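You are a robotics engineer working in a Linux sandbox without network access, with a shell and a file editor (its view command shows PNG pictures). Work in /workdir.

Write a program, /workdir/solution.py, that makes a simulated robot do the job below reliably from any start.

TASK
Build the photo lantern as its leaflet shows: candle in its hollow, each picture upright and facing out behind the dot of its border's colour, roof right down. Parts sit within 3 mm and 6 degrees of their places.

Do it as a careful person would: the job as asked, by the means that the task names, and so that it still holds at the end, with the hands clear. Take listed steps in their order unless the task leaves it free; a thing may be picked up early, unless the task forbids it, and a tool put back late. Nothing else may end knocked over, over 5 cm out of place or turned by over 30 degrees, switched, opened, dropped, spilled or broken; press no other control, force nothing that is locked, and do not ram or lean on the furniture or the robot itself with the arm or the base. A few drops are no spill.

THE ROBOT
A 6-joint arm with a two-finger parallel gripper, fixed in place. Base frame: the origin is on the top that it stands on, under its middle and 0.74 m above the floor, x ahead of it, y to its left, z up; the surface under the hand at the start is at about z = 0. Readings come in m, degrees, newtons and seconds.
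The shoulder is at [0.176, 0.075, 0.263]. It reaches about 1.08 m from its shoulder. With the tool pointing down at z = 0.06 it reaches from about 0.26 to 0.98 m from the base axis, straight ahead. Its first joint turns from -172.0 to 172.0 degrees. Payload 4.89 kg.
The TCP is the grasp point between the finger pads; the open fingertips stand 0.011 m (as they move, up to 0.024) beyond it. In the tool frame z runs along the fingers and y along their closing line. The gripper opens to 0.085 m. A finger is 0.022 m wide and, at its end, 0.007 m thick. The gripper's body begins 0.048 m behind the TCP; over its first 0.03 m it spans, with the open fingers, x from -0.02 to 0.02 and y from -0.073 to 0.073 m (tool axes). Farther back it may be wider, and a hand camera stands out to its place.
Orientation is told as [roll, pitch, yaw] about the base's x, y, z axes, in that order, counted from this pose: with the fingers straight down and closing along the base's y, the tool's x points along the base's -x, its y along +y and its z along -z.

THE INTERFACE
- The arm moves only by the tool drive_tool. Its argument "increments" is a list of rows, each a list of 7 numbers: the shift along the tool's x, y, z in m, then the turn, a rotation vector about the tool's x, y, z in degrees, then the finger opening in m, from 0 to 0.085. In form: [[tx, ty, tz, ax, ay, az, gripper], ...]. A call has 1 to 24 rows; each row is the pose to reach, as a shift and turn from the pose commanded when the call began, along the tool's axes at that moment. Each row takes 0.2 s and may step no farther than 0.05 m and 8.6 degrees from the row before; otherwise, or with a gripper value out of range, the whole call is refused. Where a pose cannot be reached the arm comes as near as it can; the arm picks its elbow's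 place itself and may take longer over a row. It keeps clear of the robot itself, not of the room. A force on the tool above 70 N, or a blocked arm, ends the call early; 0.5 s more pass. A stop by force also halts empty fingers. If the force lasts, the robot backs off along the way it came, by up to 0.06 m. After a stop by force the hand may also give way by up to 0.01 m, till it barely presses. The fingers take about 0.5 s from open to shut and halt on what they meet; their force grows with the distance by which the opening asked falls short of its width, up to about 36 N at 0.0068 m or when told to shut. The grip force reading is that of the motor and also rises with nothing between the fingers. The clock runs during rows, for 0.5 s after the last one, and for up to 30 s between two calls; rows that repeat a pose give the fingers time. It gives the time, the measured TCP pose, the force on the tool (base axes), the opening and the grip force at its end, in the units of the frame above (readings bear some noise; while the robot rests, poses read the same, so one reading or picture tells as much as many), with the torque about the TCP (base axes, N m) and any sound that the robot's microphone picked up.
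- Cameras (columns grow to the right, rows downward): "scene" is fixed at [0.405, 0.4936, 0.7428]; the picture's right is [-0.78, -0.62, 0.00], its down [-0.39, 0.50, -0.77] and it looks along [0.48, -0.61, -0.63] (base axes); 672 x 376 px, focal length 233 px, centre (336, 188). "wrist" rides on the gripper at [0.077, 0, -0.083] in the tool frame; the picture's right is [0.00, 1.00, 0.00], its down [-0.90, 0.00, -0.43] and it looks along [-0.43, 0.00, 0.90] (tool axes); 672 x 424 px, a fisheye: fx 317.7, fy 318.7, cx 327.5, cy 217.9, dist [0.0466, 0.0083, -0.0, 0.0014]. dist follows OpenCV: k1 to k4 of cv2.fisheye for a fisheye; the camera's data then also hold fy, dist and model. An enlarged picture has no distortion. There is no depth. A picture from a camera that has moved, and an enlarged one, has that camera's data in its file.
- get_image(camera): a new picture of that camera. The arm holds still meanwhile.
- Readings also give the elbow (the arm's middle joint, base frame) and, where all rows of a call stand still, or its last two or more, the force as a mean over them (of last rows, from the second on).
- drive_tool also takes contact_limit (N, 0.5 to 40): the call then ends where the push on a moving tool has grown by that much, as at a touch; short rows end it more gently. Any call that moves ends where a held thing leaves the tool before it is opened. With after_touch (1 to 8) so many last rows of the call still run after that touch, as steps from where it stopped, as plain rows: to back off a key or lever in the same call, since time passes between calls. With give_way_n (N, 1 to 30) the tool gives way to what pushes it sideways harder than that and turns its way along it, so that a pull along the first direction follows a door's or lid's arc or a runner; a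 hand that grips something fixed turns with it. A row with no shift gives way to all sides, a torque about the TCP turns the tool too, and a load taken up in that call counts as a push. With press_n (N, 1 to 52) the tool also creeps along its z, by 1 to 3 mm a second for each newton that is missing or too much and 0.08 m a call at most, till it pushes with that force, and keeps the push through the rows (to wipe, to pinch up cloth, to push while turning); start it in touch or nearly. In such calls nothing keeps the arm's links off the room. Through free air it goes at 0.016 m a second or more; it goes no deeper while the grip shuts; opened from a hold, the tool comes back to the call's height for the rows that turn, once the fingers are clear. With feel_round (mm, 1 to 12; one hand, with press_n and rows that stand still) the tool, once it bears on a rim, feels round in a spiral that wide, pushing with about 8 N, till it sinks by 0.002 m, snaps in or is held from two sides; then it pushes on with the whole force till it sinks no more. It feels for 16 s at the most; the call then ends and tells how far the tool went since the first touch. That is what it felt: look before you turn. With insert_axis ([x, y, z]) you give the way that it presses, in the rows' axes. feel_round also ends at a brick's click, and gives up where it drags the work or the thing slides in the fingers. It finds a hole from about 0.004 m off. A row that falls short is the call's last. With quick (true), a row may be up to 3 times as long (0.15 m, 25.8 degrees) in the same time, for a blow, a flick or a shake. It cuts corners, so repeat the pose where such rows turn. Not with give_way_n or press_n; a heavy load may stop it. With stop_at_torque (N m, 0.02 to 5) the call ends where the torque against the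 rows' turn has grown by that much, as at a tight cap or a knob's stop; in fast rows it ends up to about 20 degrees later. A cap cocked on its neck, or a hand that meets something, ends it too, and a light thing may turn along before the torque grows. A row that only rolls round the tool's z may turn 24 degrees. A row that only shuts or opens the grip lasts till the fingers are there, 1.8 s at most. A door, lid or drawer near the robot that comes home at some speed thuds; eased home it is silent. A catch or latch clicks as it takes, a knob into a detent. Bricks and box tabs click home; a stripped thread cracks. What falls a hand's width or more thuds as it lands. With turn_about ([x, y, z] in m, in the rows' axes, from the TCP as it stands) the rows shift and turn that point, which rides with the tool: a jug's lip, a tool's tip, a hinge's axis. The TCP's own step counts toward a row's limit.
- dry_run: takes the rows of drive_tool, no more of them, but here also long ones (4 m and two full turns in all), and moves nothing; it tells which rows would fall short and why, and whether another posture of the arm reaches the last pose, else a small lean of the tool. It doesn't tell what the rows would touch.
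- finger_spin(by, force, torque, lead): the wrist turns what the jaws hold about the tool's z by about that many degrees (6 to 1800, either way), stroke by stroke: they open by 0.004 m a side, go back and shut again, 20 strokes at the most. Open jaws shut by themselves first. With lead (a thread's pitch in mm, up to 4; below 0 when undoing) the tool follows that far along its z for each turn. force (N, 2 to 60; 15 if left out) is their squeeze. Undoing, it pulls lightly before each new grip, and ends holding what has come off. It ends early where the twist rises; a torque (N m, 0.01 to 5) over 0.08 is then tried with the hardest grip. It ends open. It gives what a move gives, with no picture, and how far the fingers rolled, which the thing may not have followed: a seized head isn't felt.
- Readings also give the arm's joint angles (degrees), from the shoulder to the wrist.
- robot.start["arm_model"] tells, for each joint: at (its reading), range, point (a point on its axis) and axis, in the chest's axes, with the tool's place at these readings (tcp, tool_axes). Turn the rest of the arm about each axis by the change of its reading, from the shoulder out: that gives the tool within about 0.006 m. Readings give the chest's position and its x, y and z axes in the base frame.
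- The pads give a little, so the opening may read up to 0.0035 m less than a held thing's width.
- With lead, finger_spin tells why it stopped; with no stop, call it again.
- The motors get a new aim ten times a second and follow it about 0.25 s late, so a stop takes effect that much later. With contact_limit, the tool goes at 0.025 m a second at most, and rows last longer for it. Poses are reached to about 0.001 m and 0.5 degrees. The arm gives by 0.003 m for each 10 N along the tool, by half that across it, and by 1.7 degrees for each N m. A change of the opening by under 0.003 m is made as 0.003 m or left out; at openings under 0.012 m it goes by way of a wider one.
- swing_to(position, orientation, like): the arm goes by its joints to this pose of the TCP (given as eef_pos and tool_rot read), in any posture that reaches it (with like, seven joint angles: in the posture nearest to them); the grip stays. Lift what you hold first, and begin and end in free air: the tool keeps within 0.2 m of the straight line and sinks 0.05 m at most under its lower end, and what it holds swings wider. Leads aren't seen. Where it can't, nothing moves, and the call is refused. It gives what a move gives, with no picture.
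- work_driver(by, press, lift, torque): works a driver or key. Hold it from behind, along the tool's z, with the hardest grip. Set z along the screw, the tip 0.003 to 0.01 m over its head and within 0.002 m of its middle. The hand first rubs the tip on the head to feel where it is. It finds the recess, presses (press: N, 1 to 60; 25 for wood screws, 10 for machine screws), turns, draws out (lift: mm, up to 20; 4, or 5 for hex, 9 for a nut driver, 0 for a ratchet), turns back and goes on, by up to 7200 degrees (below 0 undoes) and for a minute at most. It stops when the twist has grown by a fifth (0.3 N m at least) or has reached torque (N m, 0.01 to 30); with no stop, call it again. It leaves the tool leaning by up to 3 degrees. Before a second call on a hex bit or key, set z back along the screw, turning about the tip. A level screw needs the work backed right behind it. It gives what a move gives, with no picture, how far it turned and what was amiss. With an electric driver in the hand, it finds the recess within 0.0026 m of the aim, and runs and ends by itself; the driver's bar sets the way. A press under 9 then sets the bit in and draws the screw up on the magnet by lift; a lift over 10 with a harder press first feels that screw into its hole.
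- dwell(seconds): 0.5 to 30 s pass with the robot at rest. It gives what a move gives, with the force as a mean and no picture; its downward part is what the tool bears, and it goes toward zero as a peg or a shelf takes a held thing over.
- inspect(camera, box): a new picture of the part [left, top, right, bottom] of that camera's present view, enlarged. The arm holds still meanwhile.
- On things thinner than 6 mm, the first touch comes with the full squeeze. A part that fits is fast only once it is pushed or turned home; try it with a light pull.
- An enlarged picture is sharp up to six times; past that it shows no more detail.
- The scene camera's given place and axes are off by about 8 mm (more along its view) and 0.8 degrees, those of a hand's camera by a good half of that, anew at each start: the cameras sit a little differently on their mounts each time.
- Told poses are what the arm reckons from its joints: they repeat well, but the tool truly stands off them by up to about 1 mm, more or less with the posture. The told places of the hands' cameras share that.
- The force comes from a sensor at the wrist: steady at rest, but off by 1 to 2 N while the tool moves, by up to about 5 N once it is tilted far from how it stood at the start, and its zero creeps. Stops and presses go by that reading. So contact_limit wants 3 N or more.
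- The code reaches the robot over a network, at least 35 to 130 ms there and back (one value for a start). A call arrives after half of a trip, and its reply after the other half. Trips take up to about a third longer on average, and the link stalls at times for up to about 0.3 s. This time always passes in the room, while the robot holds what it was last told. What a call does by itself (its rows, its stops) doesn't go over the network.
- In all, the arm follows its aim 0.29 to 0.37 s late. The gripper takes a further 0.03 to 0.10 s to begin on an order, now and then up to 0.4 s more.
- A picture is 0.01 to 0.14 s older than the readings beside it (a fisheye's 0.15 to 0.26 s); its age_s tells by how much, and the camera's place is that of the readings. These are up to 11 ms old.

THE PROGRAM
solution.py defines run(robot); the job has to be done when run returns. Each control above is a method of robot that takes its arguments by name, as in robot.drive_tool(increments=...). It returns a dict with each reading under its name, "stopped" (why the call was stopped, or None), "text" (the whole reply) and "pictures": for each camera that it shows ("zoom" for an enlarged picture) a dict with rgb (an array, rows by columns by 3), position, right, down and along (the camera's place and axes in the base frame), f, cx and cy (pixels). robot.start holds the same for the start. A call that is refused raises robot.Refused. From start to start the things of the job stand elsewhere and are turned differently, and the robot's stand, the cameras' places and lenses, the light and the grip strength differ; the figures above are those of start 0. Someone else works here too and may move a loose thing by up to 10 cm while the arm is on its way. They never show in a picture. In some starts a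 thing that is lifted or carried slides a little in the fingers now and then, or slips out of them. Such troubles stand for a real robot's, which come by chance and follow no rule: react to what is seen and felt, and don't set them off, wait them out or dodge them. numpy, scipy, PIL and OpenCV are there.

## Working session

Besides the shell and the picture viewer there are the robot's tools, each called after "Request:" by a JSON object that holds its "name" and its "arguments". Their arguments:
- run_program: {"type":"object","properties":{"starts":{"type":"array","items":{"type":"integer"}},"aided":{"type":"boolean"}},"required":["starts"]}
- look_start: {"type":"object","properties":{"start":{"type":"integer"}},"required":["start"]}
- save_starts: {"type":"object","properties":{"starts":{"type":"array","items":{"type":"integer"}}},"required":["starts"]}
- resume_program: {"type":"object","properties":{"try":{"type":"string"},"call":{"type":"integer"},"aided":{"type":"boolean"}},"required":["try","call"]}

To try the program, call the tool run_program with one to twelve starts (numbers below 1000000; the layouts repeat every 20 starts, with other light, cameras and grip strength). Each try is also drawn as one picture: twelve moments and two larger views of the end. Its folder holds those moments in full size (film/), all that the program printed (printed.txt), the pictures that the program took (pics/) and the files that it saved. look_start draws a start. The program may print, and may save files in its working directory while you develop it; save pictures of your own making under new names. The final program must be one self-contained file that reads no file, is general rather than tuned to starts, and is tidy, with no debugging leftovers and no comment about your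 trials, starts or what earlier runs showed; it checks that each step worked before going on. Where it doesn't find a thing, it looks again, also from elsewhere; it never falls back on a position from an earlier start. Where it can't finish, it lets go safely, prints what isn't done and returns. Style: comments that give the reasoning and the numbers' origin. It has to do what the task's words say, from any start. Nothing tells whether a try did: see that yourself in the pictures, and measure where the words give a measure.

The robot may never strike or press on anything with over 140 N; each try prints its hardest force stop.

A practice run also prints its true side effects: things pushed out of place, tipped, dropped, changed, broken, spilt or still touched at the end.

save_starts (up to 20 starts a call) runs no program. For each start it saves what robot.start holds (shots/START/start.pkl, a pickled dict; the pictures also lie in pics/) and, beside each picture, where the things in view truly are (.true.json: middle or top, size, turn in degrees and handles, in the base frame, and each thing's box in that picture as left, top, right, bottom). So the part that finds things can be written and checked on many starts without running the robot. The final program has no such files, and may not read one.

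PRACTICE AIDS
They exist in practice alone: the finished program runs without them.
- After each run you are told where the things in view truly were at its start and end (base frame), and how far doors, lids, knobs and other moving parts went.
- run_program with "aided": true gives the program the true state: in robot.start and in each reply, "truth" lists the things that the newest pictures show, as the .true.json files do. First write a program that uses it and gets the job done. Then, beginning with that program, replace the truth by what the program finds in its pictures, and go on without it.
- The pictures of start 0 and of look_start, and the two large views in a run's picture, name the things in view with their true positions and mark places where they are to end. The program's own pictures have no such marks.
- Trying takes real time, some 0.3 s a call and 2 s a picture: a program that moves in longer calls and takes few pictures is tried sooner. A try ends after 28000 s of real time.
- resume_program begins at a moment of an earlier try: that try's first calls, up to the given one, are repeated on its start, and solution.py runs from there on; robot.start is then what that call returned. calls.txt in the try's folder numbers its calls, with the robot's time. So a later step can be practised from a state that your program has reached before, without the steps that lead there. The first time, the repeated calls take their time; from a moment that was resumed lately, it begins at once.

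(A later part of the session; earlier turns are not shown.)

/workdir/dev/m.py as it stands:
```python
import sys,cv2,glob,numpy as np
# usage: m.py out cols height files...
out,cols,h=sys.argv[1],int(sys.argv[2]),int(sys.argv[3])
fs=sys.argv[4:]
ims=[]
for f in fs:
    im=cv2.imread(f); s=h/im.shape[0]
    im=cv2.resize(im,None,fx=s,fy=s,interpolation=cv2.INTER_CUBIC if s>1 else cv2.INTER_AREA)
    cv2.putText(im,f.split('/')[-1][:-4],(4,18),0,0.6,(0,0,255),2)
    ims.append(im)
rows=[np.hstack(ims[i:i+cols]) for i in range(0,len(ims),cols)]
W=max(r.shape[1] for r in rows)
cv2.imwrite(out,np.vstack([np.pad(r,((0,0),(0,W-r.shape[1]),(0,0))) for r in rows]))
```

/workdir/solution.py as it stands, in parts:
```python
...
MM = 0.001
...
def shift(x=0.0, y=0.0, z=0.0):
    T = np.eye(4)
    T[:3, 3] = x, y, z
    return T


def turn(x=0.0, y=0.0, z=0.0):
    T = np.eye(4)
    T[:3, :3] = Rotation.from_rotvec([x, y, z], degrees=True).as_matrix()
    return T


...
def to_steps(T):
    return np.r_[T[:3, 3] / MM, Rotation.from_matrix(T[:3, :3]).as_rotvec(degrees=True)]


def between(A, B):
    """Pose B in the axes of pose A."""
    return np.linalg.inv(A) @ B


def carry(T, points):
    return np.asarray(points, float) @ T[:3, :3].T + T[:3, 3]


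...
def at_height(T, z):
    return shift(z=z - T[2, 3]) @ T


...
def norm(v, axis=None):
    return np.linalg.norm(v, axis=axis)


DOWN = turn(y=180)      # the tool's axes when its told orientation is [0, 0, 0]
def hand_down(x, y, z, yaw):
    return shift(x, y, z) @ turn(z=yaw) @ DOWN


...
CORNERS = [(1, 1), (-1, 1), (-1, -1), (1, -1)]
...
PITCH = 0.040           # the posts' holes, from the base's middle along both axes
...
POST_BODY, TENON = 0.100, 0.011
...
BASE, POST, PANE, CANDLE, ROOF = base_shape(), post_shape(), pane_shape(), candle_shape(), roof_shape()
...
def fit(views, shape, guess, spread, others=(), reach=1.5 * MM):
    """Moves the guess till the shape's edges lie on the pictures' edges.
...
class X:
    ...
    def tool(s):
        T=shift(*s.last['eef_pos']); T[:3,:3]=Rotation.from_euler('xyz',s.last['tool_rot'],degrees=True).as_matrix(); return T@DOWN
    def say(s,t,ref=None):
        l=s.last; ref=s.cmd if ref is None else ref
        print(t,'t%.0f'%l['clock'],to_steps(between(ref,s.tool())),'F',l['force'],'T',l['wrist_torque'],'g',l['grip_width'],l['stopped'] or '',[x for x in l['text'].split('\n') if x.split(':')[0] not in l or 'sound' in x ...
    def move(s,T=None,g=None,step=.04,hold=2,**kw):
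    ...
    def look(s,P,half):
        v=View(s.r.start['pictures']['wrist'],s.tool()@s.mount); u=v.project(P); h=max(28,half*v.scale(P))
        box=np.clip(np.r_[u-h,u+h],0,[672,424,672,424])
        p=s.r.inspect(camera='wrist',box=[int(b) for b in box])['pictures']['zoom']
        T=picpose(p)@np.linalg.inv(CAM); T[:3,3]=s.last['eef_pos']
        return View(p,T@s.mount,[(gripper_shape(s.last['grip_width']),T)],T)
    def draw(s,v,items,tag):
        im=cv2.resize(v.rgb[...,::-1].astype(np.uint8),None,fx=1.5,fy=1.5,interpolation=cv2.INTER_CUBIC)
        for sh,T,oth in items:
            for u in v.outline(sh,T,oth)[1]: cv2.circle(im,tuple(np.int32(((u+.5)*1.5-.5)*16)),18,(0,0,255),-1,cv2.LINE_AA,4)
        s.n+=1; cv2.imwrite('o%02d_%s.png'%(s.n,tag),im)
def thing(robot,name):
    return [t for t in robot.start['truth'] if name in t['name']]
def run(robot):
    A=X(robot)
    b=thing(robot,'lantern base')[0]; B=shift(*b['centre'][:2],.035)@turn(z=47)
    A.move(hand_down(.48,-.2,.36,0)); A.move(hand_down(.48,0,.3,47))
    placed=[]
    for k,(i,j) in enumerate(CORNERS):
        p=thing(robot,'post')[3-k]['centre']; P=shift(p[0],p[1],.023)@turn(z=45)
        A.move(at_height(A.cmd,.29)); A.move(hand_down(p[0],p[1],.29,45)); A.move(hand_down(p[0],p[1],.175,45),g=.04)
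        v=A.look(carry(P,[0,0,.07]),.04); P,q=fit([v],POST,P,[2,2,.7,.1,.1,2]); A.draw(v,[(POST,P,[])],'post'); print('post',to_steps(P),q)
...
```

Request:
{"name": "run_program", "arguments": {"starts": [0], "aided": true}}

```text
start 0: the program ran to its end; ended at 128 s after 77 calls; force stops 0; side effects: none; picture: runs/008_start0/film.png
truly, at the start (base frame, m): plaster lantern base middle [0.48, 0.009, 0.022], turned 47.0 degrees; battery candle middle [0.56, 0.161, 0.027], turned -50.0 degrees; grooved post middle [0.749, 0.213, 0.073], turned -135.0 degrees; grooved post middle [0.711, 0.175, 0.073], turned -135.0 degrees; grooved post middle [0.672, 0.136, 0.073], turned -135.0 degrees; grooved post middle [0.634, 0.098, 0.073], turned -135.0 degrees; lake pane middle [0.323, -0.268, 0.058], turned -135.0 degrees; sunset pane middle [0.408, -0.183, 0.058], turned -135.0 degrees; daisy pane middle [0.326, -0.101, 0.058], turned -135.0 degrees; poppy pane middle [0.241, -0.186, 0.058], turned -135.0 degrees; lantern roof middle [0.603, 0.244, 0.043], turned -135.0 degrees; photo lantern leaflet middle [0.701, -0.186, 0.133], turned -136.0 degrees
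truly, at the end (base frame, m): plaster lantern base middle [0.48, 0.009, 0.022], turned 47.0 degrees; battery candle middle [0.56, 0.161, 0.027], turned -50.0 degrees; grooved post middle [0.537, 0.012, 0.085], turned -132.0 degrees; grooved post middle [0.711, 0.174, 0.073], turned -135.0 degrees; grooved post middle [0.424, 0.007, 0.085], turned -133.0 degrees; grooved post middle [0.478, 0.066, 0.085], turned -133.0 degrees; lake pane middle [0.323, -0.268, 0.058], turned -135.0 degrees; sunset pane middle [0.408, -0.183, 0.058], turned -135.0 degrees; daisy pane middle [0.326, -0.101, 0.058], turned -135.0 degrees; poppy pane middle [0.241, -0.186, 0.058], turned -135.0 degrees; lantern roof middle [0.603, 0.244, 0.043], turned -135.0 degrees; photo lantern project board middle [0.479, 0.007, 0.013], turned -135.0 degrees; photo lantern leaflet middle [0.701, -0.186, 0.133], turned -136.0 degrees
7, -0.3, -0.3] T [0.05, -0.07, -0.02] g 0.0352  []
after: base [480.22   9.04  34.94   0.01  -0.01  47.05] 0.9938271604938271 post [ 0.18 -0.21  0.2   0.05  0.03  0.09] 0.9159663865546218
post [710.85 174.44  23.38   0.04  -0.07  44.97] 0.847457627118644
grip t65 [-0.57  0.66 -1.32 -0.09 -0.22 -0.23] F [-0.9, 0.4, -0.1] T [-0.08, -0.13, 0.0] g 0.014  []
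base [479.97   9.18  35.07   0.01  -0.01  47.02] 1.0 inhand change [-0.72 -0.35 -0.61 -0.02  0.07  0.03] 0.08928571428571429
tip vs hole [-0.55  1.39 13.2   0.18  0.11  0.17]
down t77 [ 0.1   1.05  3.   -0.19  0.11 -0.17] F [-0.6, 0.0, 0.6] T [-0.03, -0.09, -0.01] g 0.0  []
still t78 [ 0.1   1.05  3.   -0.19  0.11 -0.17] F [-0.3, 0.2, 0.3] T [-0.06, -0.04, -0.01] g 0.0  []
open t80 [ 0.1   1.05  3.   -0.19  0.11 -0.17] F [-0.4, -0.3, 0.3] T [0.0, -0.06, 0.0] g 0.0348  []
up t81 [  0.06   1.33 -57.    -0.19   0.11  -0.17] F [-0.6, -0.1, -0.7] T [0.01, -0.05, -0.02] g 0.0348  []
after: base [480.     9.04  35.29   0.01  -0.01  47.04] 1.0 post [ 0.  0.  0. -0. -0. -0.] 0.0
post [748.87 212.64  23.39   0.03  -0.07  44.92] 0.8461538461538461
grip t91 [ 0.37  0.03 -0.31 -0.2   0.08  0.12] F [0.1, 0.0, 0.7] T [0.0, 0.04, 0.01] g 0.014  []
base [480.08   9.    35.4    0.01  -0.01  47.05] 1.0 inhand change [-0.03  0.44 -1.02  0.25 -0.   -0.04] 0.9345238095238095
tip vs hole [ 1.82  1.23 12.96  0.35  0.13 -0.17]
down t102 [-2.45  0.17 -9.56 -0.25  0.13  0.17] F [0.0, -0.2, -0.1] T [0.01, -0.01, -0.02] g 0.014 stopped in row 4: the force on the tool changed by as much as was asked; the commanded pose now lies on the row's line, as far along as the tool got []
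still t104 [-2.53  0.24 -9.36 -0.25  0.23  0.17] F [-0.8, 0.1, 0.3] T [-0.01, -0.1, -0.01] g 0.014  []
feel t121 [-2.4   0.25  2.24 -0.05 -0.27 -0.93] F [-1.3, 0.5, 9.0] T [0.07, -0.16, -0.01] g 0.014  []
still t123 [-2.4   0.25  2.24 -0.05 -0.27 -1.03] F [-1.3, 0.7, 9.0] T [0.03, -0.15, 0.02] g 0.014  []
open t125 [-2.4   0.4   2.24 -0.05 -0.27 -0.93] F [-0.9, -0.2, 0.3] T [0.01, -0.13, 0.01] g 0.0352  []
up t126 [ -1.3    0.88 -54.96  -0.15   0.23   0.07] F [-0.2, 0.3, -0.4] T [-0.03, -0.01, 0.0] g 0.0352  []
after: base [480.25   9.33  35.19   0.01  -0.01  47.18] 1.0 post [ 0.04 -0.12 -0.03  0.02 -0.03  0.79] 0.8813559322033898
STATE [480.2517990147695, 9.329559958905152, 35.18555431505124, 0.011610535466704777, -0.008832410305490888, 47.17839824563927] [537.6595864624235, 12.544601258838357, 290.0, -72.99485261114647, 164.33492590312034, 0.12740018086832727]
```

```bash
cd /workdir; R=$(ls -d runs/* | tail -1); cat $R/printed.txt | cut -c1-330; python3 dev/m.py view/a.png 2 800 $R/o01* $R/o02* $R/o03* $R/o13*
```

```text
post [634.53  98.14  23.54   0.05  -0.09  44.98] 0.8983050847457628
grip t13 [ 0.29  0.44 -0.26  0.11  0.1  -0.02] F [-0.6, 0.1, 1.2] T [-0.03, -0.04, 0.03] g 0.014  []
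base [480.17   9.05  35.27   0.01  -0.    47.03] 0.9906542056074766 inhand change [-0.27  0.55  0.03  0.12  0.11 -0.03] 0.9036144578313253
tip vs hole [-0.02  0.31 12.89  0.03  0.21  0.11]
down t25 [ 0.09 -0.01  0.01 -0.03  0.11 -0.01] F [-1.0, 0.1, 0.4] T [-0.08, -0.13, 0.01] g 0.014 stopped in row 8: the force on the tool changed by as much as was asked; the commanded pose now lies on the row's line, as far along as the tool got []
still t26 [-0.05 -0.02  0.01 -0.03  0.01 -0.01] F [-1.0, 0.1, 0.2] T [-0.01, -0.08, 0.02] g 0.014  []
open t28 [-0.05 -0.02  0.01 -0.03  0.01 -0.01] F [-1.3, 0.0, 0.4] T [0.0, -0.15, 0.02] g 0.0352  []
up t29 [  0.34   0.32 -59.79  -0.03   0.01  -0.01] F [-0.4, 0.0, -1.2] T [-0.03, -0.04, 0.0] g 0.0352  []
after: base [479.9    9.3   34.74   0.01  -0.    47.04] 1.0 post [-0.01 -0.16  0.01  0.01 -0.26  0.05] 0.9322033898305084
post [672.81 136.32  23.51   0.03  -0.08  44.96] 0.8632478632478633
grip t38 [ 0.45 -0.43 -0.49  0.   -0.22  0.26] F [-0.6, 0.1, -0.4] T [-0.02, -0.05, 0.01] g 0.014  []
base [480.     9.    35.22   0.01  -0.01  47.07] 1.0 inhand change [-0.39 -0.43 -0.05  0.01  0.07  0.01] 0.9036144578313253
tip vs hole [ 0.33 -0.05 12.45 -0.1   0.2  -0.1 ]
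down t50 [-0.67 -0.15 -0.25  0.1   0.2   0.1 ] F [-0.6, -0.1, 0.7] T [-0.03, -0.07, 0.02] g 0.014 stopped in row 8: the force on the tool changed by as much as was asked; the commanded pose now lies on the row's line, as far along as the tool got []
still t52 [-0.67 -0.15 -0.25  0.1   0.2   0.1 ] F [-0.9, 0.0, 0.6] T [-0.03, -0.1, 0.02] g 0.014  []
open t53 [-0.6  -0.08 -0.15  0.2  -0.3   0.1 ] F [-0.7, -0.4, 0.1] T [0.05, -0.07, 0.01] g 0.0352  []
up t55 [ -0.65   0.35 -60.05   0.2   -0.3    0.1 ] F [-0.7, -0.3, -0.3] T [0.05, -0.07, -0.02] g 0.0352  []
after: base [480.22   9.04  34.94   0.01  -0.01  47.05] 0.9938271604938271 post [ 0.18 -0.21  0.2   0.05  0.03  0.09] 0.9159663865546218
post [710.85 174.44  23.38   0.04  -0.07  44.97] 0.847457627118644
grip t65 [-0.57  0.66 -1.32 -0.09 -0.22 -0.23] F [-0.9, 0.4, -0.1] T [-0.08, -0.13, 0.0] g 0.014  []
base [479.97   9.18  35.07   0.01  -0.01  47.02] 1.0 inhand change [-0.72 -0.35 -0.61 -0.02  0.07  0.03] 0.08928571428571429
tip vs hole [-0.55  1.39 13.2   0.18  0.11  0.17]
down t77 [ 0.1   1.05  3.   -0.19  0.11 -0.17] F [-0.6, 0.0, 0.6] T [-0.03, -0.09, -0.01] g 0.0  []
still t78 [ 0.1   1.05  3.   -0.19  0.11 -0.17] F [-0.3, 0.2, 0.3] T [-0.06, -0.04, -0.01] g 0.0  []
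open t80 [ 0.1   1.05  3.   -0.19  0.11 -0.17] F [-0.4, -0.3, 0.3] T [0.0, -0.06, 0.0] g 0.0348  []
up t81 [  0.06   1.33 -57.    -0.19   0.11  -0.17] F [-0.6, -0.1, -0.7] T [0.01, -0.05, -0.02] g 0.0348  []
after: base [480.     9.04  35.29   0.01  -0.01  47.04] 1.0 post [ 0.  0.  0. -0. -0. -0.] 0.0
post [748.87 212.64  23.39   0.03  -0.07  44.92] 0.8461538461538461
grip t91 [ 0.37  0.03 -0.31 -0.2   0.08  0.12] F [0.1, 0.0, 0.7] T [0.0, 0.04, 0.01] g 0.014  []
base [480.08   9.    35.4    0.01  -0.01  47.05] 1.0 inhand change [-0.03  0.44 -1.02  0.25 -0.   -0.04] 0.9345238095238095
tip vs hole [ 1.82  1.23 12.96  0.35  0.13 -0.17]
down t102 [-2.45  0.17 -9.56 -0.25  0.13  0.17] F [0.0, -0.2, -0.1] T [0.01, -0.01, -0.02] g 0.014 stopped in row 4: the force on the tool changed by as much as was asked; the commanded pose now lies on the row's line, as far along as the tool got []
still t104 [-2.53  0.24 -9.36 -0.25  0.23  0.17] F [-0.8, 0.1, 0.3] T [-0.01, -0.1, -0.01] g 0.014  []
feel t121 [-2.4   0.25  2.24 -0.05 -0.27 -0.93] F [-1.3, 0.5, 9.0] T [0.07, -0.16, -0.01] g 0.014  []
still t123 [-2.4   0.25  2.24 -0.05 -0.27 -1.03] F [-1.3, 0.7, 9.0] T [0.03, -0.15, 0.02] g 0.014  []
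open t125 [-2.4   0.4   2.24 -0.05 -0.27 -0.93] F [-0.9, -0.2, 0.3] T [0.01, -0.13, 0.01] g 0.0352  []
up t126 [ -1.3    0.88 -54.96  -0.15   0.23   0.07] F [-0.2, 0.3, -0.4] T [-0.03, -0.01, 0.0] g 0.0352  []
after: base [480.25   9.33  35.19   0.01  -0.01  47.18] 1.0 post [ 0.04 -0.12 -0.03  0.02 -0.03  0.79] 0.8813559322033898
STATE [480.2517990147695, 9.329559958905152, 35.18555431505124, 0.011610535466704777, -0.008832410305490888, 47.17839824563927] [537.6595864624235, 12.544601258838357, 290.0, -72.99485261114647, 164.33492590312034, 0.12740018086832727]
```

View /workdir/view/a.png

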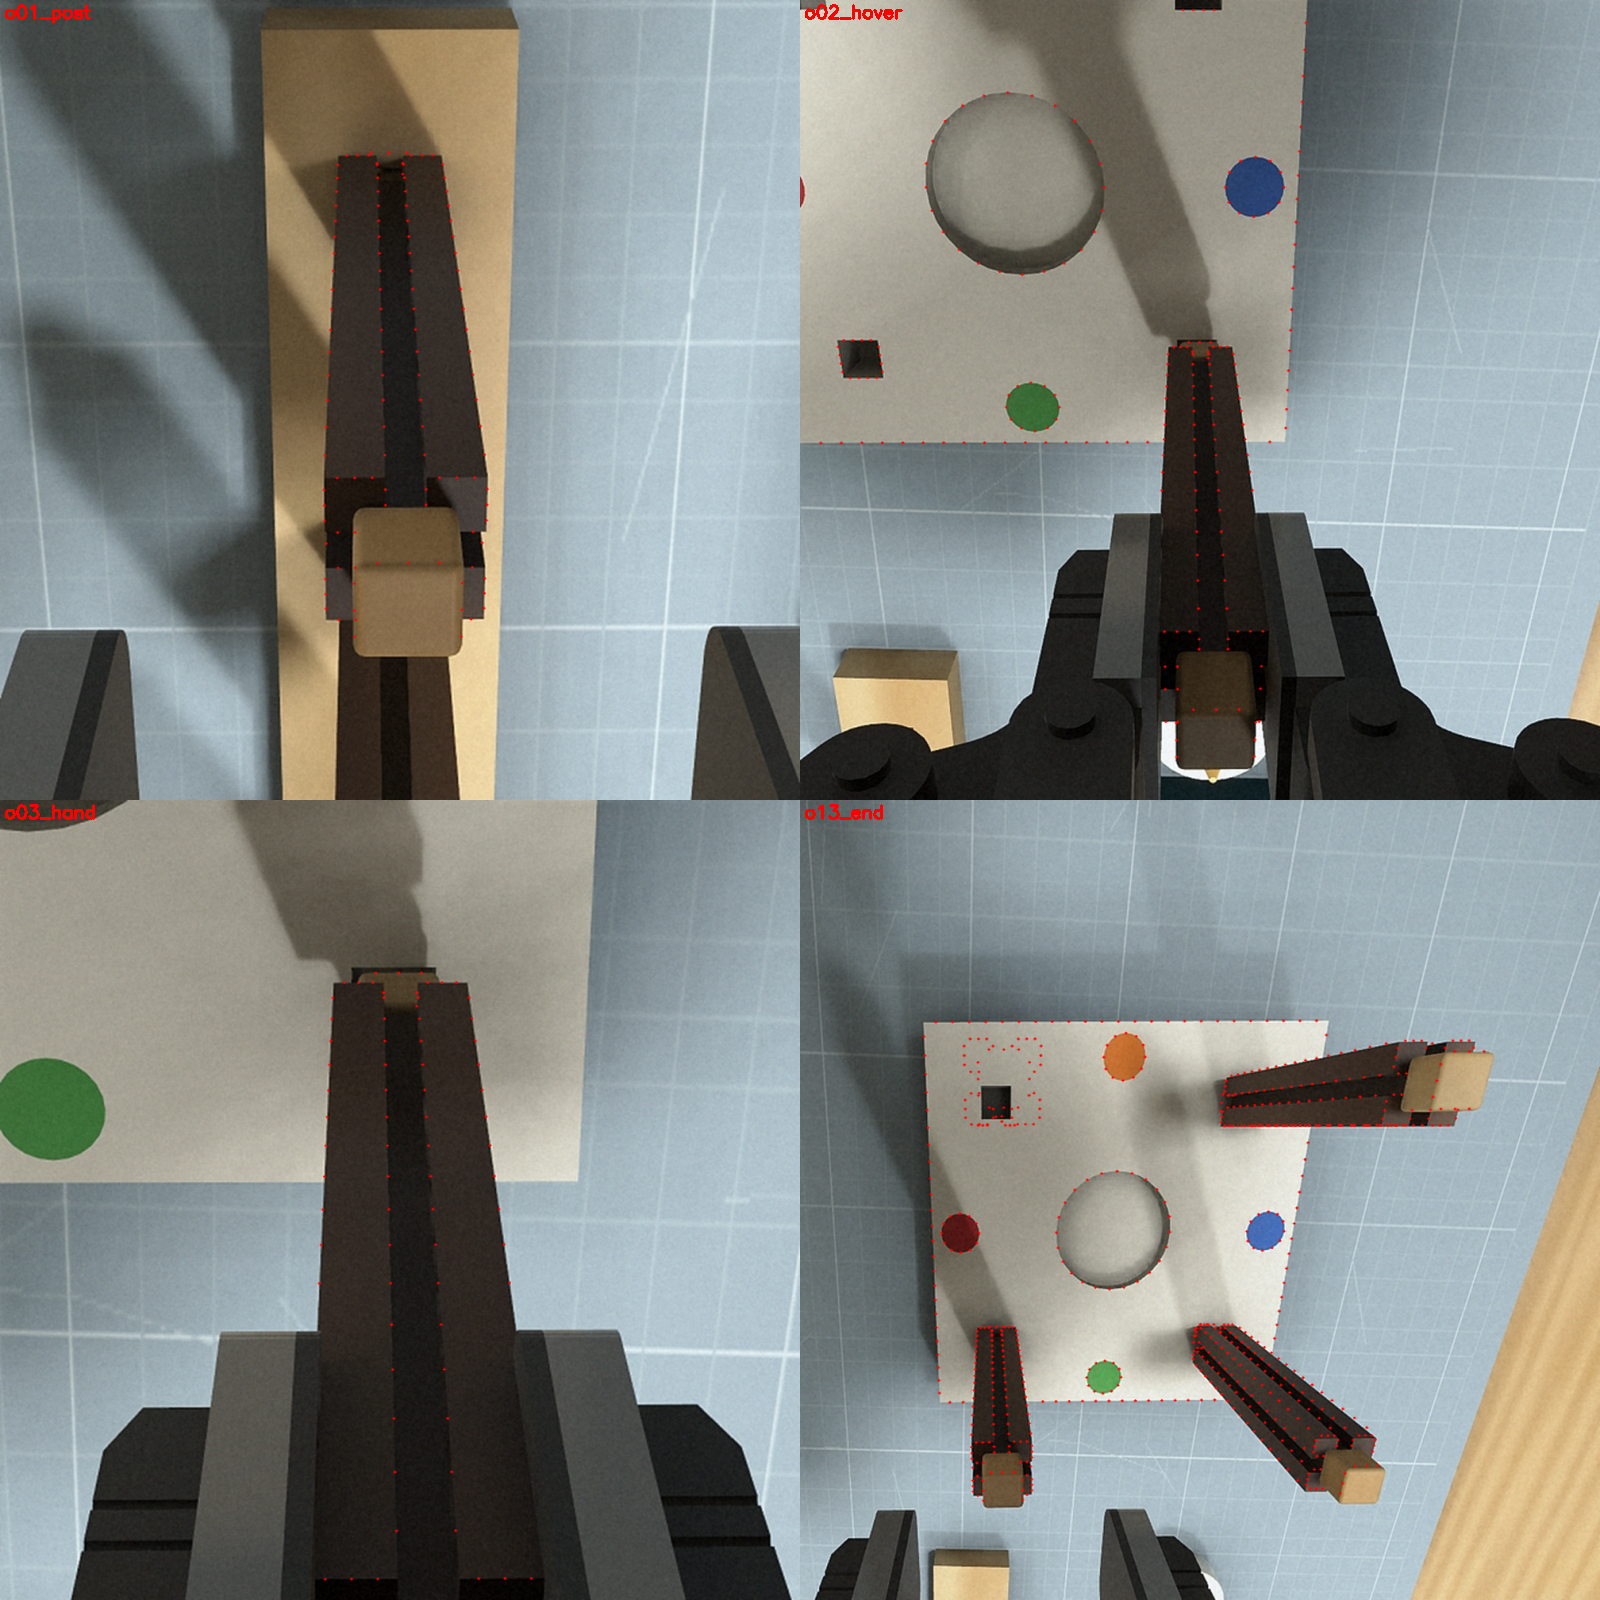

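```bash
cd /workdir; python3 - <<'E'
s=open('dev/x_exp.py').read()
s=s[:s.index('def run(robot)')].replace("l['stopped'] or ''","(l['stopped'] or '')[:60]")
open('dev/x_lib.py','w').write(s)
E
cat > dev/x_exp.py <<'E'
def run(robot):
    A=X(robot)
    b=thing(robot,'lantern base')[0]; B=shift(*b['centre'][:2],.035)@turn(z=47)
    A.move(hand_down(.48,-.2,.36,0)); A.move(hand_down(.48,0,.3,47))
    placed=[]
    for k,(i,j) in enumerate(CORNERS):
      for attempt in range(3):
        p=thing(robot,'post')[3-k]['centre']; P=shift(p[0],p[1],.023)@turn(z=45)
        A.move(at_height(A.cmd,.29)); A.move(hand_down(p[0],p[1],.29,45)); A.move(hand_down(p[0],p[1],.175,45),g=.04)
        v=A.look(carry(P,[0,0,.07]),.04); P,q=fit([v],POST,P,[2,2,.7,.1,.1,2])
        A.move(P@shift(z=.1)@DOWN,step=.02); A.move(g=0,hold=3); G=between(A.tool(),P)
        A.move(shift(z=.02)@A.cmd,step=.005); A.say('lift1'); A.move(at_height(A.cmd,.29)); A.say('lift2')
        if A.last['grip_width']>.01: break
      S=B@shift(i*PITCH,j*PITCH,0)
      A.move(at_height(S@np.linalg.inv(G),.29)); A.move(shift(z=TENON+.004)@S@np.linalg.inv(G))
      v=A.look(carry(S,[0,0,.04]),.075); H=v.tool@G
      B,qb=fit([v],BASE,B,[2,2,1,.05,.05,1],placed+[(POST,H)]); S=B@shift(i*PITCH,j*PITCH,0)
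      H,qh=fit([v],POST,H,[.7,.5,1,.4,.4,.4]); G=between(v.tool,H)
      off=[(0,0),(1,0),(0,1),(0,0)][k]
      goal=S@shift(off[0]*MM,off[1]*MM,0)
      A.move(shift(z=TENON+.002)@goal@np.linalg.inv(G)); print('tip vs hole',to_steps(between(S,A.tool()@G)),qh)
      ref=S@np.linalg.inv(G)
      A.move(A.cmd@shift(z=.016),step=.002,hold=0,contact_limit=5); A.say('down',ref)
      if to_steps(between(S,A.tool()@G))[2]>3:
          A.move(hold=3,press_n=8,feel_round=4); A.say('feel',ref)
      A.move(g=.035,hold=3); A.move(A.cmd@shift(z=-.06),step=.02)
      placed.append((POST,S))
    A.move(at_height(A.cmd,.29))
    print('STATE',to_steps(B).tolist())
    posts=[T for _,T in placed]; panes=[]
    for name,side in [('lake',90),('sunset',180),('daisy',0),('poppy',270)]:
        p=thing(robot,name)[0]['centre']; P=shift(p[0],p[1],.058)@turn(z=45)@turn(x=-1.8)@shift(z=-.049)
        A.move(at_height(A.cmd,.29)); A.move(hand_down(p[0],p[1],.29,45)); A.move(hand_down(p[0],p[1],.15,45),g=.03)
        v=A.look(carry(P,[0,0,.07]),.05); P,q=fit([v],PANE,P,[2,1,.5,1,.1,1]); A.draw(v,[(PANE,P,[])],'pane'); print(name,to_steps(P),q)
        A.move(P@shift(z=.096)@DOWN,step=.02); A.move(g=0,hold=3); G=between(A.tool(),P); A.say('grip')
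        A.move(A.cmd@shift(z=-.025),step=.005); A.say('lift1'); A.move(at_height(A.cmd,.29)); A.say('lift2')
        S=B@turn(z=side-90)@shift(y=PITCH)
        if side==270: S=B@turn(z=180)@shift(y=PITCH); 
        Gi=np.linalg.inv(G)
        if side==270: A.move(hand_down(*A.cmd[:3,3],-45))
        A.move(at_height(S@Gi,.29)); A.move(shift(z=.115)@S@Gi)
        v=A.look(carry(S,[0,0,.135]),.06); H=v.tool@G
        H,qh=fit([v],PANE,H,[.7,.5,1,.4,.4,.4]); print(' inhand',to_steps(between(G,between(v.tool,H))),qh); G=between(v.tool,H); Gi=np.linalg.inv(G)
        two=sorted(range(4),key=lambda n:norm(posts[n][:3,3]-S[:3,3]))[:2]; tops=[]
        for n in two:
            oth=[(PANE,H)]+panes+[(POST,T) for m,T in enumerate(posts) if m!=n]
            T,q=fit([v],POST,posts[n],[.3,.3,.3,1,1,2],oth); tops.append(carry(np.linalg.inv(S)@T,[0,0,.1])); print('  post',to_steps(between(posts[n],T)),q,tops[-1]/MM)
        A.draw(v,[(PANE,H,[])]+[(POST,posts[n],[(PANE,H)]) for n in two],'panehover')
        tops.sort(key=lambda t:t[0]); m=np.mean(tops,0); a=np.degrees(np.arctan2(*(tops[1]-tops[0])[1::-1]))
        S2=S@shift(m[0],m[1],0)@turn(z=a)
        A.move(shift(z=.113)@S2@Gi); print(' pane vs slot',to_steps(between(S2,A.tool()@G))); ref=S2@Gi
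        for st in range(3):
            A.move(A.cmd@shift(z=.006),step=.002,hold=1,contact_limit=4); A.say(' down',ref)
            v=A.look(carry(S,[0,0,.115]),.05); A.draw(v,[],'ins')
            if A.last['stopped']: break
        if not A.last['stopped']:
            A.move(A.cmd@shift(z=.098),step=.005,hold=0,contact_limit=5); A.say(' down',ref)
        if to_steps(between(S,A.tool()@G))[2]>3: print('FAILED'); return
        A.move(g=.025,hold=3); A.move(A.cmd@shift(z=-.06),step=.02); panes.append((PANE,S))
E
cat src/[123]*.py dev/x_lib.py dev/x_exp.py > solution.py
```

```text
(no output)
```

Request:
{"name": "run_program", "arguments": {"starts": [0], "aided": true}}

```text
start 0: the program ran to its end; ended at 234 s after 146 calls; force stops 0; side effects: lantern poppy is still touched; picture: runs/009_start0/film.png
truly, at the start (base frame, m): plaster lantern base middle [0.48, 0.009, 0.022], turned 47.0 degrees; battery candle middle [0.56, 0.161, 0.027], turned -50.0 degrees; grooved post middle [0.749, 0.213, 0.073], turned -135.0 degrees; grooved post middle [0.711, 0.175, 0.073], turned -135.0 degrees; grooved post middle [0.672, 0.136, 0.073], turned -135.0 degrees; grooved post middle [0.634, 0.098, 0.073], turned -135.0 degrees; lake pane middle [0.323, -0.268, 0.058], turned -135.0 degrees; sunset pane middle [0.408, -0.183, 0.058], turned -135.0 degrees; daisy pane middle [0.326, -0.101, 0.058], turned -135.0 degrees; poppy pane middle [0.241, -0.186, 0.058], turned -135.0 degrees; lantern roof middle [0.603, 0.244, 0.043], turned -135.0 degrees; photo lantern leaflet middle [0.701, -0.186, 0.133], turned -136.0 degrees
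truly, at the end (base frame, m): plaster lantern base middle [0.48, 0.009, 0.022], turned 47.0 degrees; battery candle middle [0.56, 0.161, 0.027], turned -50.0 degrees; grooved post middle [0.537, 0.011, 0.085], turned -133.0 degrees; grooved post middle [0.482, -0.047, 0.085], turned -133.0 degrees; grooved post middle [0.423, 0.007, 0.085], turned -133.0 degrees; grooved post middle [0.478, 0.066, 0.085], turned -133.0 degrees; lake pane middle [0.451, 0.036, 0.084], turned -133.0 degrees; sunset pane middle [0.452, -0.02, 0.084], turned -43.0 degrees; daisy pane middle [0.508, 0.039, 0.084], turned 137.0 degrees; poppy pane middle [0.51, -0.018, 0.096], turned 47.0 degrees; lantern roof middle [0.603, 0.244, 0.043], turned -135.0 degrees; photo lantern project board middle [0.479, 0.007, 0.013], turned -135.0 degrees; photo lantern leaflet middle [0.701, -0.186, 0.133], turned -136.0 degrees
1] g 0.0024  []
 down t164 [-0.9  -0.5  -0.19 -0.26  0.1  -0.42] F [-0.3, -0.3, 0.5] T [0.0, -0.06, 0.01] g 0.0024 stopped in row 20: the force on the tool changed by as much  []
daisy [ 327.81 -101.98    9.04   -1.68   -0.72   45.03] 0.6666666666666666
grip t178 [ 0.55  0.25 -0.52  0.12 -0.18  0.14] F [1.4, -1.0, 0.2] T [-0.22, -0.09, 0.08] g 0.0024  []
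lift1 t180 [ 0.33  0.72  0.76 -0.18 -0.17  0.24] F [-0.4, 0.0, -0.6] T [-0.03, -0.03, -0.02] g 0.0024  []
lift2 t182 [ 0.12 -0.06  0.6  -0.18 -0.17  0.24] F [-0.5, 0.4, -0.3] T [-0.08, -0.04, 0.01] g 0.0024  []
 inhand [-0.15  0.16  0.04 -0.08 -0.16  0.23] 0.7428571428571429
  post [ 0.04 -0.36  0.08  0.01 -0.    0.18] 0.8363636363636363 [-39.43   0.28 100.01]
  post [-0.05  0.06 -0.02 -0.01 -0.01 -0.11] 1.0 [39.92 -0.06 99.98]
 pane vs slot [  0.78  -0.57 113.16  -0.16   0.1    0.16]
 down t190 [  -1.33   -0.31 -106.96    0.17    0.1    -0.16] F [-0.3, 0.6, -0.1] T [-0.11, -0.05, 0.0] g 0.0024  []
 down t192 [  -1.26   -0.23 -101.36   -0.33    0.      0.34] F [-0.2, -0.2, -0.2] T [0.03, -0.02, 0.01] g 0.0024  []
 down t193 [ -0.9   -0.57 -95.06  -0.33   0.     0.34] F [-0.2, 0.3, 0.2] T [-0.04, 0.0, 0.02] g 0.0024  []
 down t198 [-0.55 -0.01  0.34 -0.33  0.    0.34] F [-0.3, 0.1, 0.6] T [-0.06, 0.02, 0.02] g 0.0024 stopped in row 20: the force on the tool changed by as much  []
poppy [ 242.66 -187.53    9.18   -2.02   -0.82   45.21] 0.5384615384615384
grip t212 [  0.19  -1.57 -16.64  -1.03  -0.02  -0.09] F [-0.3, -0.5, 1.4] T [0.02, -0.04, 0.0] g 0.0024  []
lift1 t214 [ -0.02  -2.42 -16.33  -1.03  -0.02  -0.09] F [-0.8, -0.5, -0.1] T [0.05, -0.1, 0.01] g 0.0024  []
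lift2 t216 [  0.13  -4.41 -16.55  -1.03   0.18  -0.09] F [0.2, 0.3, -0.4] T [-0.08, 0.05, -0.02] g 0.0024  []
 inhand [ 0.39  0.56  0.08  1.04 -0.14  0.49] 0.6666666666666666
  post [-0.19  0.26  0.06 -0.01 -0.02  0.29] 0.95 [ 40.    -0.06 100.11]
  post [-0.48  0.01  0.09  0.04 -0.02 -0.43] 0.9836065573770492 [-39.49   0.05 100.09]
 pane vs slot [  0.18   1.79 127.47  -0.78  -0.02   0.24]
 down t226 [   0.2     3.36 -121.56    0.78   -0.03   -0.34] F [-0.3, -0.5, 0.1] T [0.06, -0.03, 0.0] g 0.0024  []
 down t228 [   0.49    2.52 -114.96    0.78   -0.03   -0.34] F [-0.4, -0.3, 0.0] T [0.03, -0.07, 0.02] g 0.0024  []
 down t230 [   0.34    2.66 -109.56    0.78   -0.03   -0.24] F [0.3, 0.3, 0.0] T [-0.06, 0.06, 0.02] g 0.0024  []
 down t234 [  0.44   1.29 -11.36   0.78  -0.03  -0.34] F [-0.2, -0.3, -0.1] T [0.02, -0.02, 0.02] g 0.0024  []
FAILED
```

```bash
cd /workdir; R=$(ls -d runs/* | tail -1); cat $R/printed.txt | cut -c1-250 | grep -v lift1; ls $R
```

```text
lift2 t17 [ 0.42  0.07  0.1  -0.19 -0.01  0.05] F [-0.6, 0.1, -0.8] T [-0.06, -0.06, 0.0] g 0.014  []
tip vs hole [-0.33  0.1  12.6   0.18 -0.02 -0.23] 0.8936170212765957
down t24 [-0.26 -0.73 -0.09 -0.18 -0.02  0.23] F [-0.6, 0.1, 0.6] T [-0.02, -0.07, 0.02] g 0.014 stopped in row 8: the force on the tool changed by as much a []
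lift2 t40 [ 0.37  1.55 -0.5   0.41 -0.01 -0.06] F [-0.5, -0.1, -0.1] T [-0.01, -0.06, -0.03] g 0.014  []
tip vs hole [ 0.51  0.21 13.63 -0.43 -0.16  0.37] 0.8085106382978723
down t48 [-0.43  0.32 -1.03  0.43 -0.06 -0.38] F [-0.8, -0.2, 1.1] T [-0.02, -0.08, 0.01] g 0.014 stopped in row 8: the force on the tool changed by as much a []
lift2 t65 [ 0.45 -1.2   0.6  -0.11  0.1   0.2 ] F [-0.6, 0.2, -0.6] T [-0.04, -0.06, -0.01] g 0.014  []
tip vs hole [-0.57  1.28 12.16  0.44  0.19 -0.08] 0.925531914893617
down t73 [-0.05  0.79  0.04 -0.04  0.09 -0.02] F [0.4, -0.2, 0.4] T [-0.03, -0.08, 0.03] g 0.014 stopped in row 8: the force on the tool changed by as much a []
lift2 t90 [ 1.08 -1.32 -0.2  -0.29 -0.14  0.24] F [-0.7, -0.3, -0.7] T [0.01, -0.1, -0.02] g 0.014  []
tip vs hole [-1.09  0.55 13.08  0.28  0.2  -0.46] 0.8602150537634409
down t98 [0.11 0.25 0.02 0.02 0.2  0.46] F [-0.1, -0.3, 1.4] T [0.0, -0.05, 0.05] g 0.014 stopped in row 8: the force on the tool changed by as much a []
STATE [479.91912367350307, 9.170793003849681, 35.26167694987991, 0.010329110559645438, -0.003651445839361462, 47.054347535865105]
lake [ 323.8  -268.61    9.25   -1.73   -0.75   45.19] 0.6324786324786325
grip t112 [ 0.43 -1.27  1.14 -0.34 -0.28 -0.2 ] F [-1.1, 1.2, 0.9] T [-0.06, 0.0, -0.03] g 0.0024  []
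lift2 t116 [ 0.27 -1.63  1.65 -0.24 -0.28 -0.2 ] F [-0.1, -0.2, -0.1] T [0.01, 0.01, 0.0] g 0.0024  []
 inhand [ 0.33 -0.52 -0.58  0.32 -0.1   0.22] 0.6714285714285714
  post [ 0.36  0.14  0.06 -0.04  0.    0.48] 0.8472222222222222 [-39.65  -0.11  99.97]
  post [ 0.04 -0.17  0.01 -0.02 -0.09 -0.13] 1.0 [40.14 -0.33 99.94]
 pane vs slot [ -0.08   0.25 113.2    0.48  -0.42   0.53]
 down t124 [   0.22   -0.17 -106.59   -0.07   -0.32   -0.02] F [-0.5, -0.1, 0.3] T [0.0, -0.04, 0.01] g 0.0024  []
 down t125 [   0.6    -0.24 -101.09   -0.07   -0.32   -0.02] F [-0.3, 0.4, -0.1] T [-0.07, 0.01, 0.02] g 0.0024  []
 down t127 [  0.35  -0.67 -94.99  -0.07  -0.32  -0.02] F [-0.3, 0.3, 0.4] T [-0.06, -0.02, -0.01] g 0.0024  []
 down t132 [ 0.01 -0.81  0.41 -0.07 -0.32 -0.02] F [-0.4, 0.3, 0.8] T [-0.01, 0.01, 0.01] g 0.0024 stopped in row 20: the force on the tool changed by as much  []
sunset [ 408.95 -184.06    9.38   -1.84   -0.76   44.95] 0.5555555555555556
grip t144 [ 0.07 -0.13 -0.07 -0.24 -0.11 -0.14] F [0.0, 0.3, 0.8] T [-0.07, -0.01, -0.02] g 0.0024  []
lift2 t148 [-0.63 -0.28 -0.49 -0.34 -0.11 -0.14] F [-0.1, -0.1, -0.7] T [0.01, 0.01, -0.01] g 0.0024  []
 inhand [-0.25  0.34  0.22  0.28  0.08  0.48] 0.6428571428571429
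  post [ 0.26 -0.03 -0.01  0.05 -0.    0.88] 0.9302325581395349 [39.58 -0.24 99.9 ]
  post [-0.14 -0.03  0.03 -0.25  0.14 -0.02] 0.864406779661017 [-39.8   -0.32 100.08]
 pane vs slot [  0.13   0.28 113.09   0.25   0.1    0.43]
 down t156 [  -0.93   -0.1  -106.49   -0.26    0.1    -0.42] F [-0.3, 0.0, 0.4] T [0.0, -0.04, 0.03] g 0.0024  []
 down t158 [  -0.63   -0.22 -101.29   -0.26    0.1    -0.42] F [-0.4, 0.2, 0.6] T [-0.03, -0.04, 0.01] g 0.0024  []
 down t159 [ -0.68  -0.15 -94.69  -0.26   0.1   -0.42] F [-0.9, 0.0, 0.0] T [0.0, -0.1, 0.01] g 0.0024  []
 down t164 [-0.9  -0.5  -0.19 -0.26  0.1  -0.42] F [-0.3, -0.3, 0.5] T [0.0, -0.06, 0.01] g 0.0024 stopped in row 20: the force on the tool changed by as much  []
daisy [ 327.81 -101.98    9.04   -1.68   -0.72   45.03] 0.6666666666666666
grip t178 [ 0.55  0.25 -0.52  0.12 -0.18  0.14] F [1.4, -1.0, 0.2] T [-0.22, -0.09, 0.08] g 0.0024  []
lift2 t182 [ 0.12 -0.06  0.6  -0.18 -0.17  0.24] F [-0.5, 0.4, -0.3] T [-0.08, -0.04, 0.01] g 0.0024  []
 inhand [-0.15  0.16  0.04 -0.08 -0.16  0.23] 0.7428571428571429
  post [ 0.04 -0.36  0.08  0.01 -0.    0.18] 0.8363636363636363 [-39.43   0.28 100.01]
  post [-0.05  0.06 -0.02 -0.01 -0.01 -0.11] 1.0 [39.92 -0.06 99.98]
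 pane vs slot [  0.78  -0.57 113.16  -0.16   0.1    0.16]
 down t190 [  -1.33   -0.31 -106.96    0.17    0.1    -0.16] F [-0.3, 0.6, -0.1] T [-0.11, -0.05, 0.0] g 0.0024  []
 down t192 [  -1.26   -0.23 -101.36   -0.33    0.      0.34] F [-0.2, -0.2, -0.2] T [0.03, -0.02, 0.01] g 0.0024  []
 down t193 [ -0.9   -0.57 -95.06  -0.33   0.     0.34] F [-0.2, 0.3, 0.2] T [-0.04, 0.0, 0.02] g 0.0024  []
 down t198 [-0.55 -0.01  0.34 -0.33  0.    0.34] F [-0.3, 0.1, 0.6] T [-0.06, 0.02, 0.02] g 0.0024 stopped in row 20: the force on the tool changed by as much  []
poppy [ 242.66 -187.53    9.18   -2.02   -0.82   45.21] 0.5384615384615384
grip t212 [  0.19  -1.57 -16.64  -1.03  -0.02  -0.09] F [-0.3, -0.5, 1.4] T [0.02, -0.04, 0.0] g 0.0024  []
lift2 t216 [  0.13  -4.41 -16.55  -1.03   0.18  -0.09] F [0.2, 0.3, -0.4] T [-0.08, 0.05, -0.02] g 0.0024  []
 inhand [ 0.39  0.56  0.08  1.04 -0.14  0.49] 0.6666666666666666
  post [-0.19  0.26  0.06 -0.01 -0.02  0.29] 0.95 [ 40.    -0.06 100.11]
  post [-0.48  0.01  0.09  0.04 -0.02 -0.43] 0.9836065573770492 [-39.49   0.05 100.09]
 pane vs slot [  0.18   1.79 127.47  -0.78  -0.02   0.24]
 down t226 [   0.2     3.36 -121.56    0.78   -0.03   -0.34] F [-0.3, -0.5, 0.1] T [0.06, -0.03, 0.0] g 0.0024  []
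 down t228 [   0.49    2.52 -114.96    0.78   -0.03   -0.34] F [-0.4, -0.3, 0.0] T [0.03, -0.07, 0.02] g 0.0024  []
 down t230 [   0.34    2.66 -109.56    0.78   -0.03   -0.24] F [0.3, 0.3, 0.0] T [-0.06, 0.06, 0.02] g 0.0024  []
 down t234 [  0.44   1.29 -11.36   0.78  -0.03  -0.34] F [-0.2, -0.3, -0.1] T [0.02, -0.02, 0.02] g 0.0024  []
FAILED
calls.txt
film
film.png
o01_pane.png
o02_panehover.png
o03_ins.png
o04_ins.png
o05_ins.png
o06_pane.png
o07_panehover.png
o08_ins.png
o09_ins.png
o10_ins.png
o11_pane.png
o12_panehover.png
o13_ins.png
o14_ins.png
o15_ins.png
o16_pane.png
o17_panehover.png
o18_ins.png
o19_ins.png
o20_ins.png
pics
printed.txt
solution.py
```

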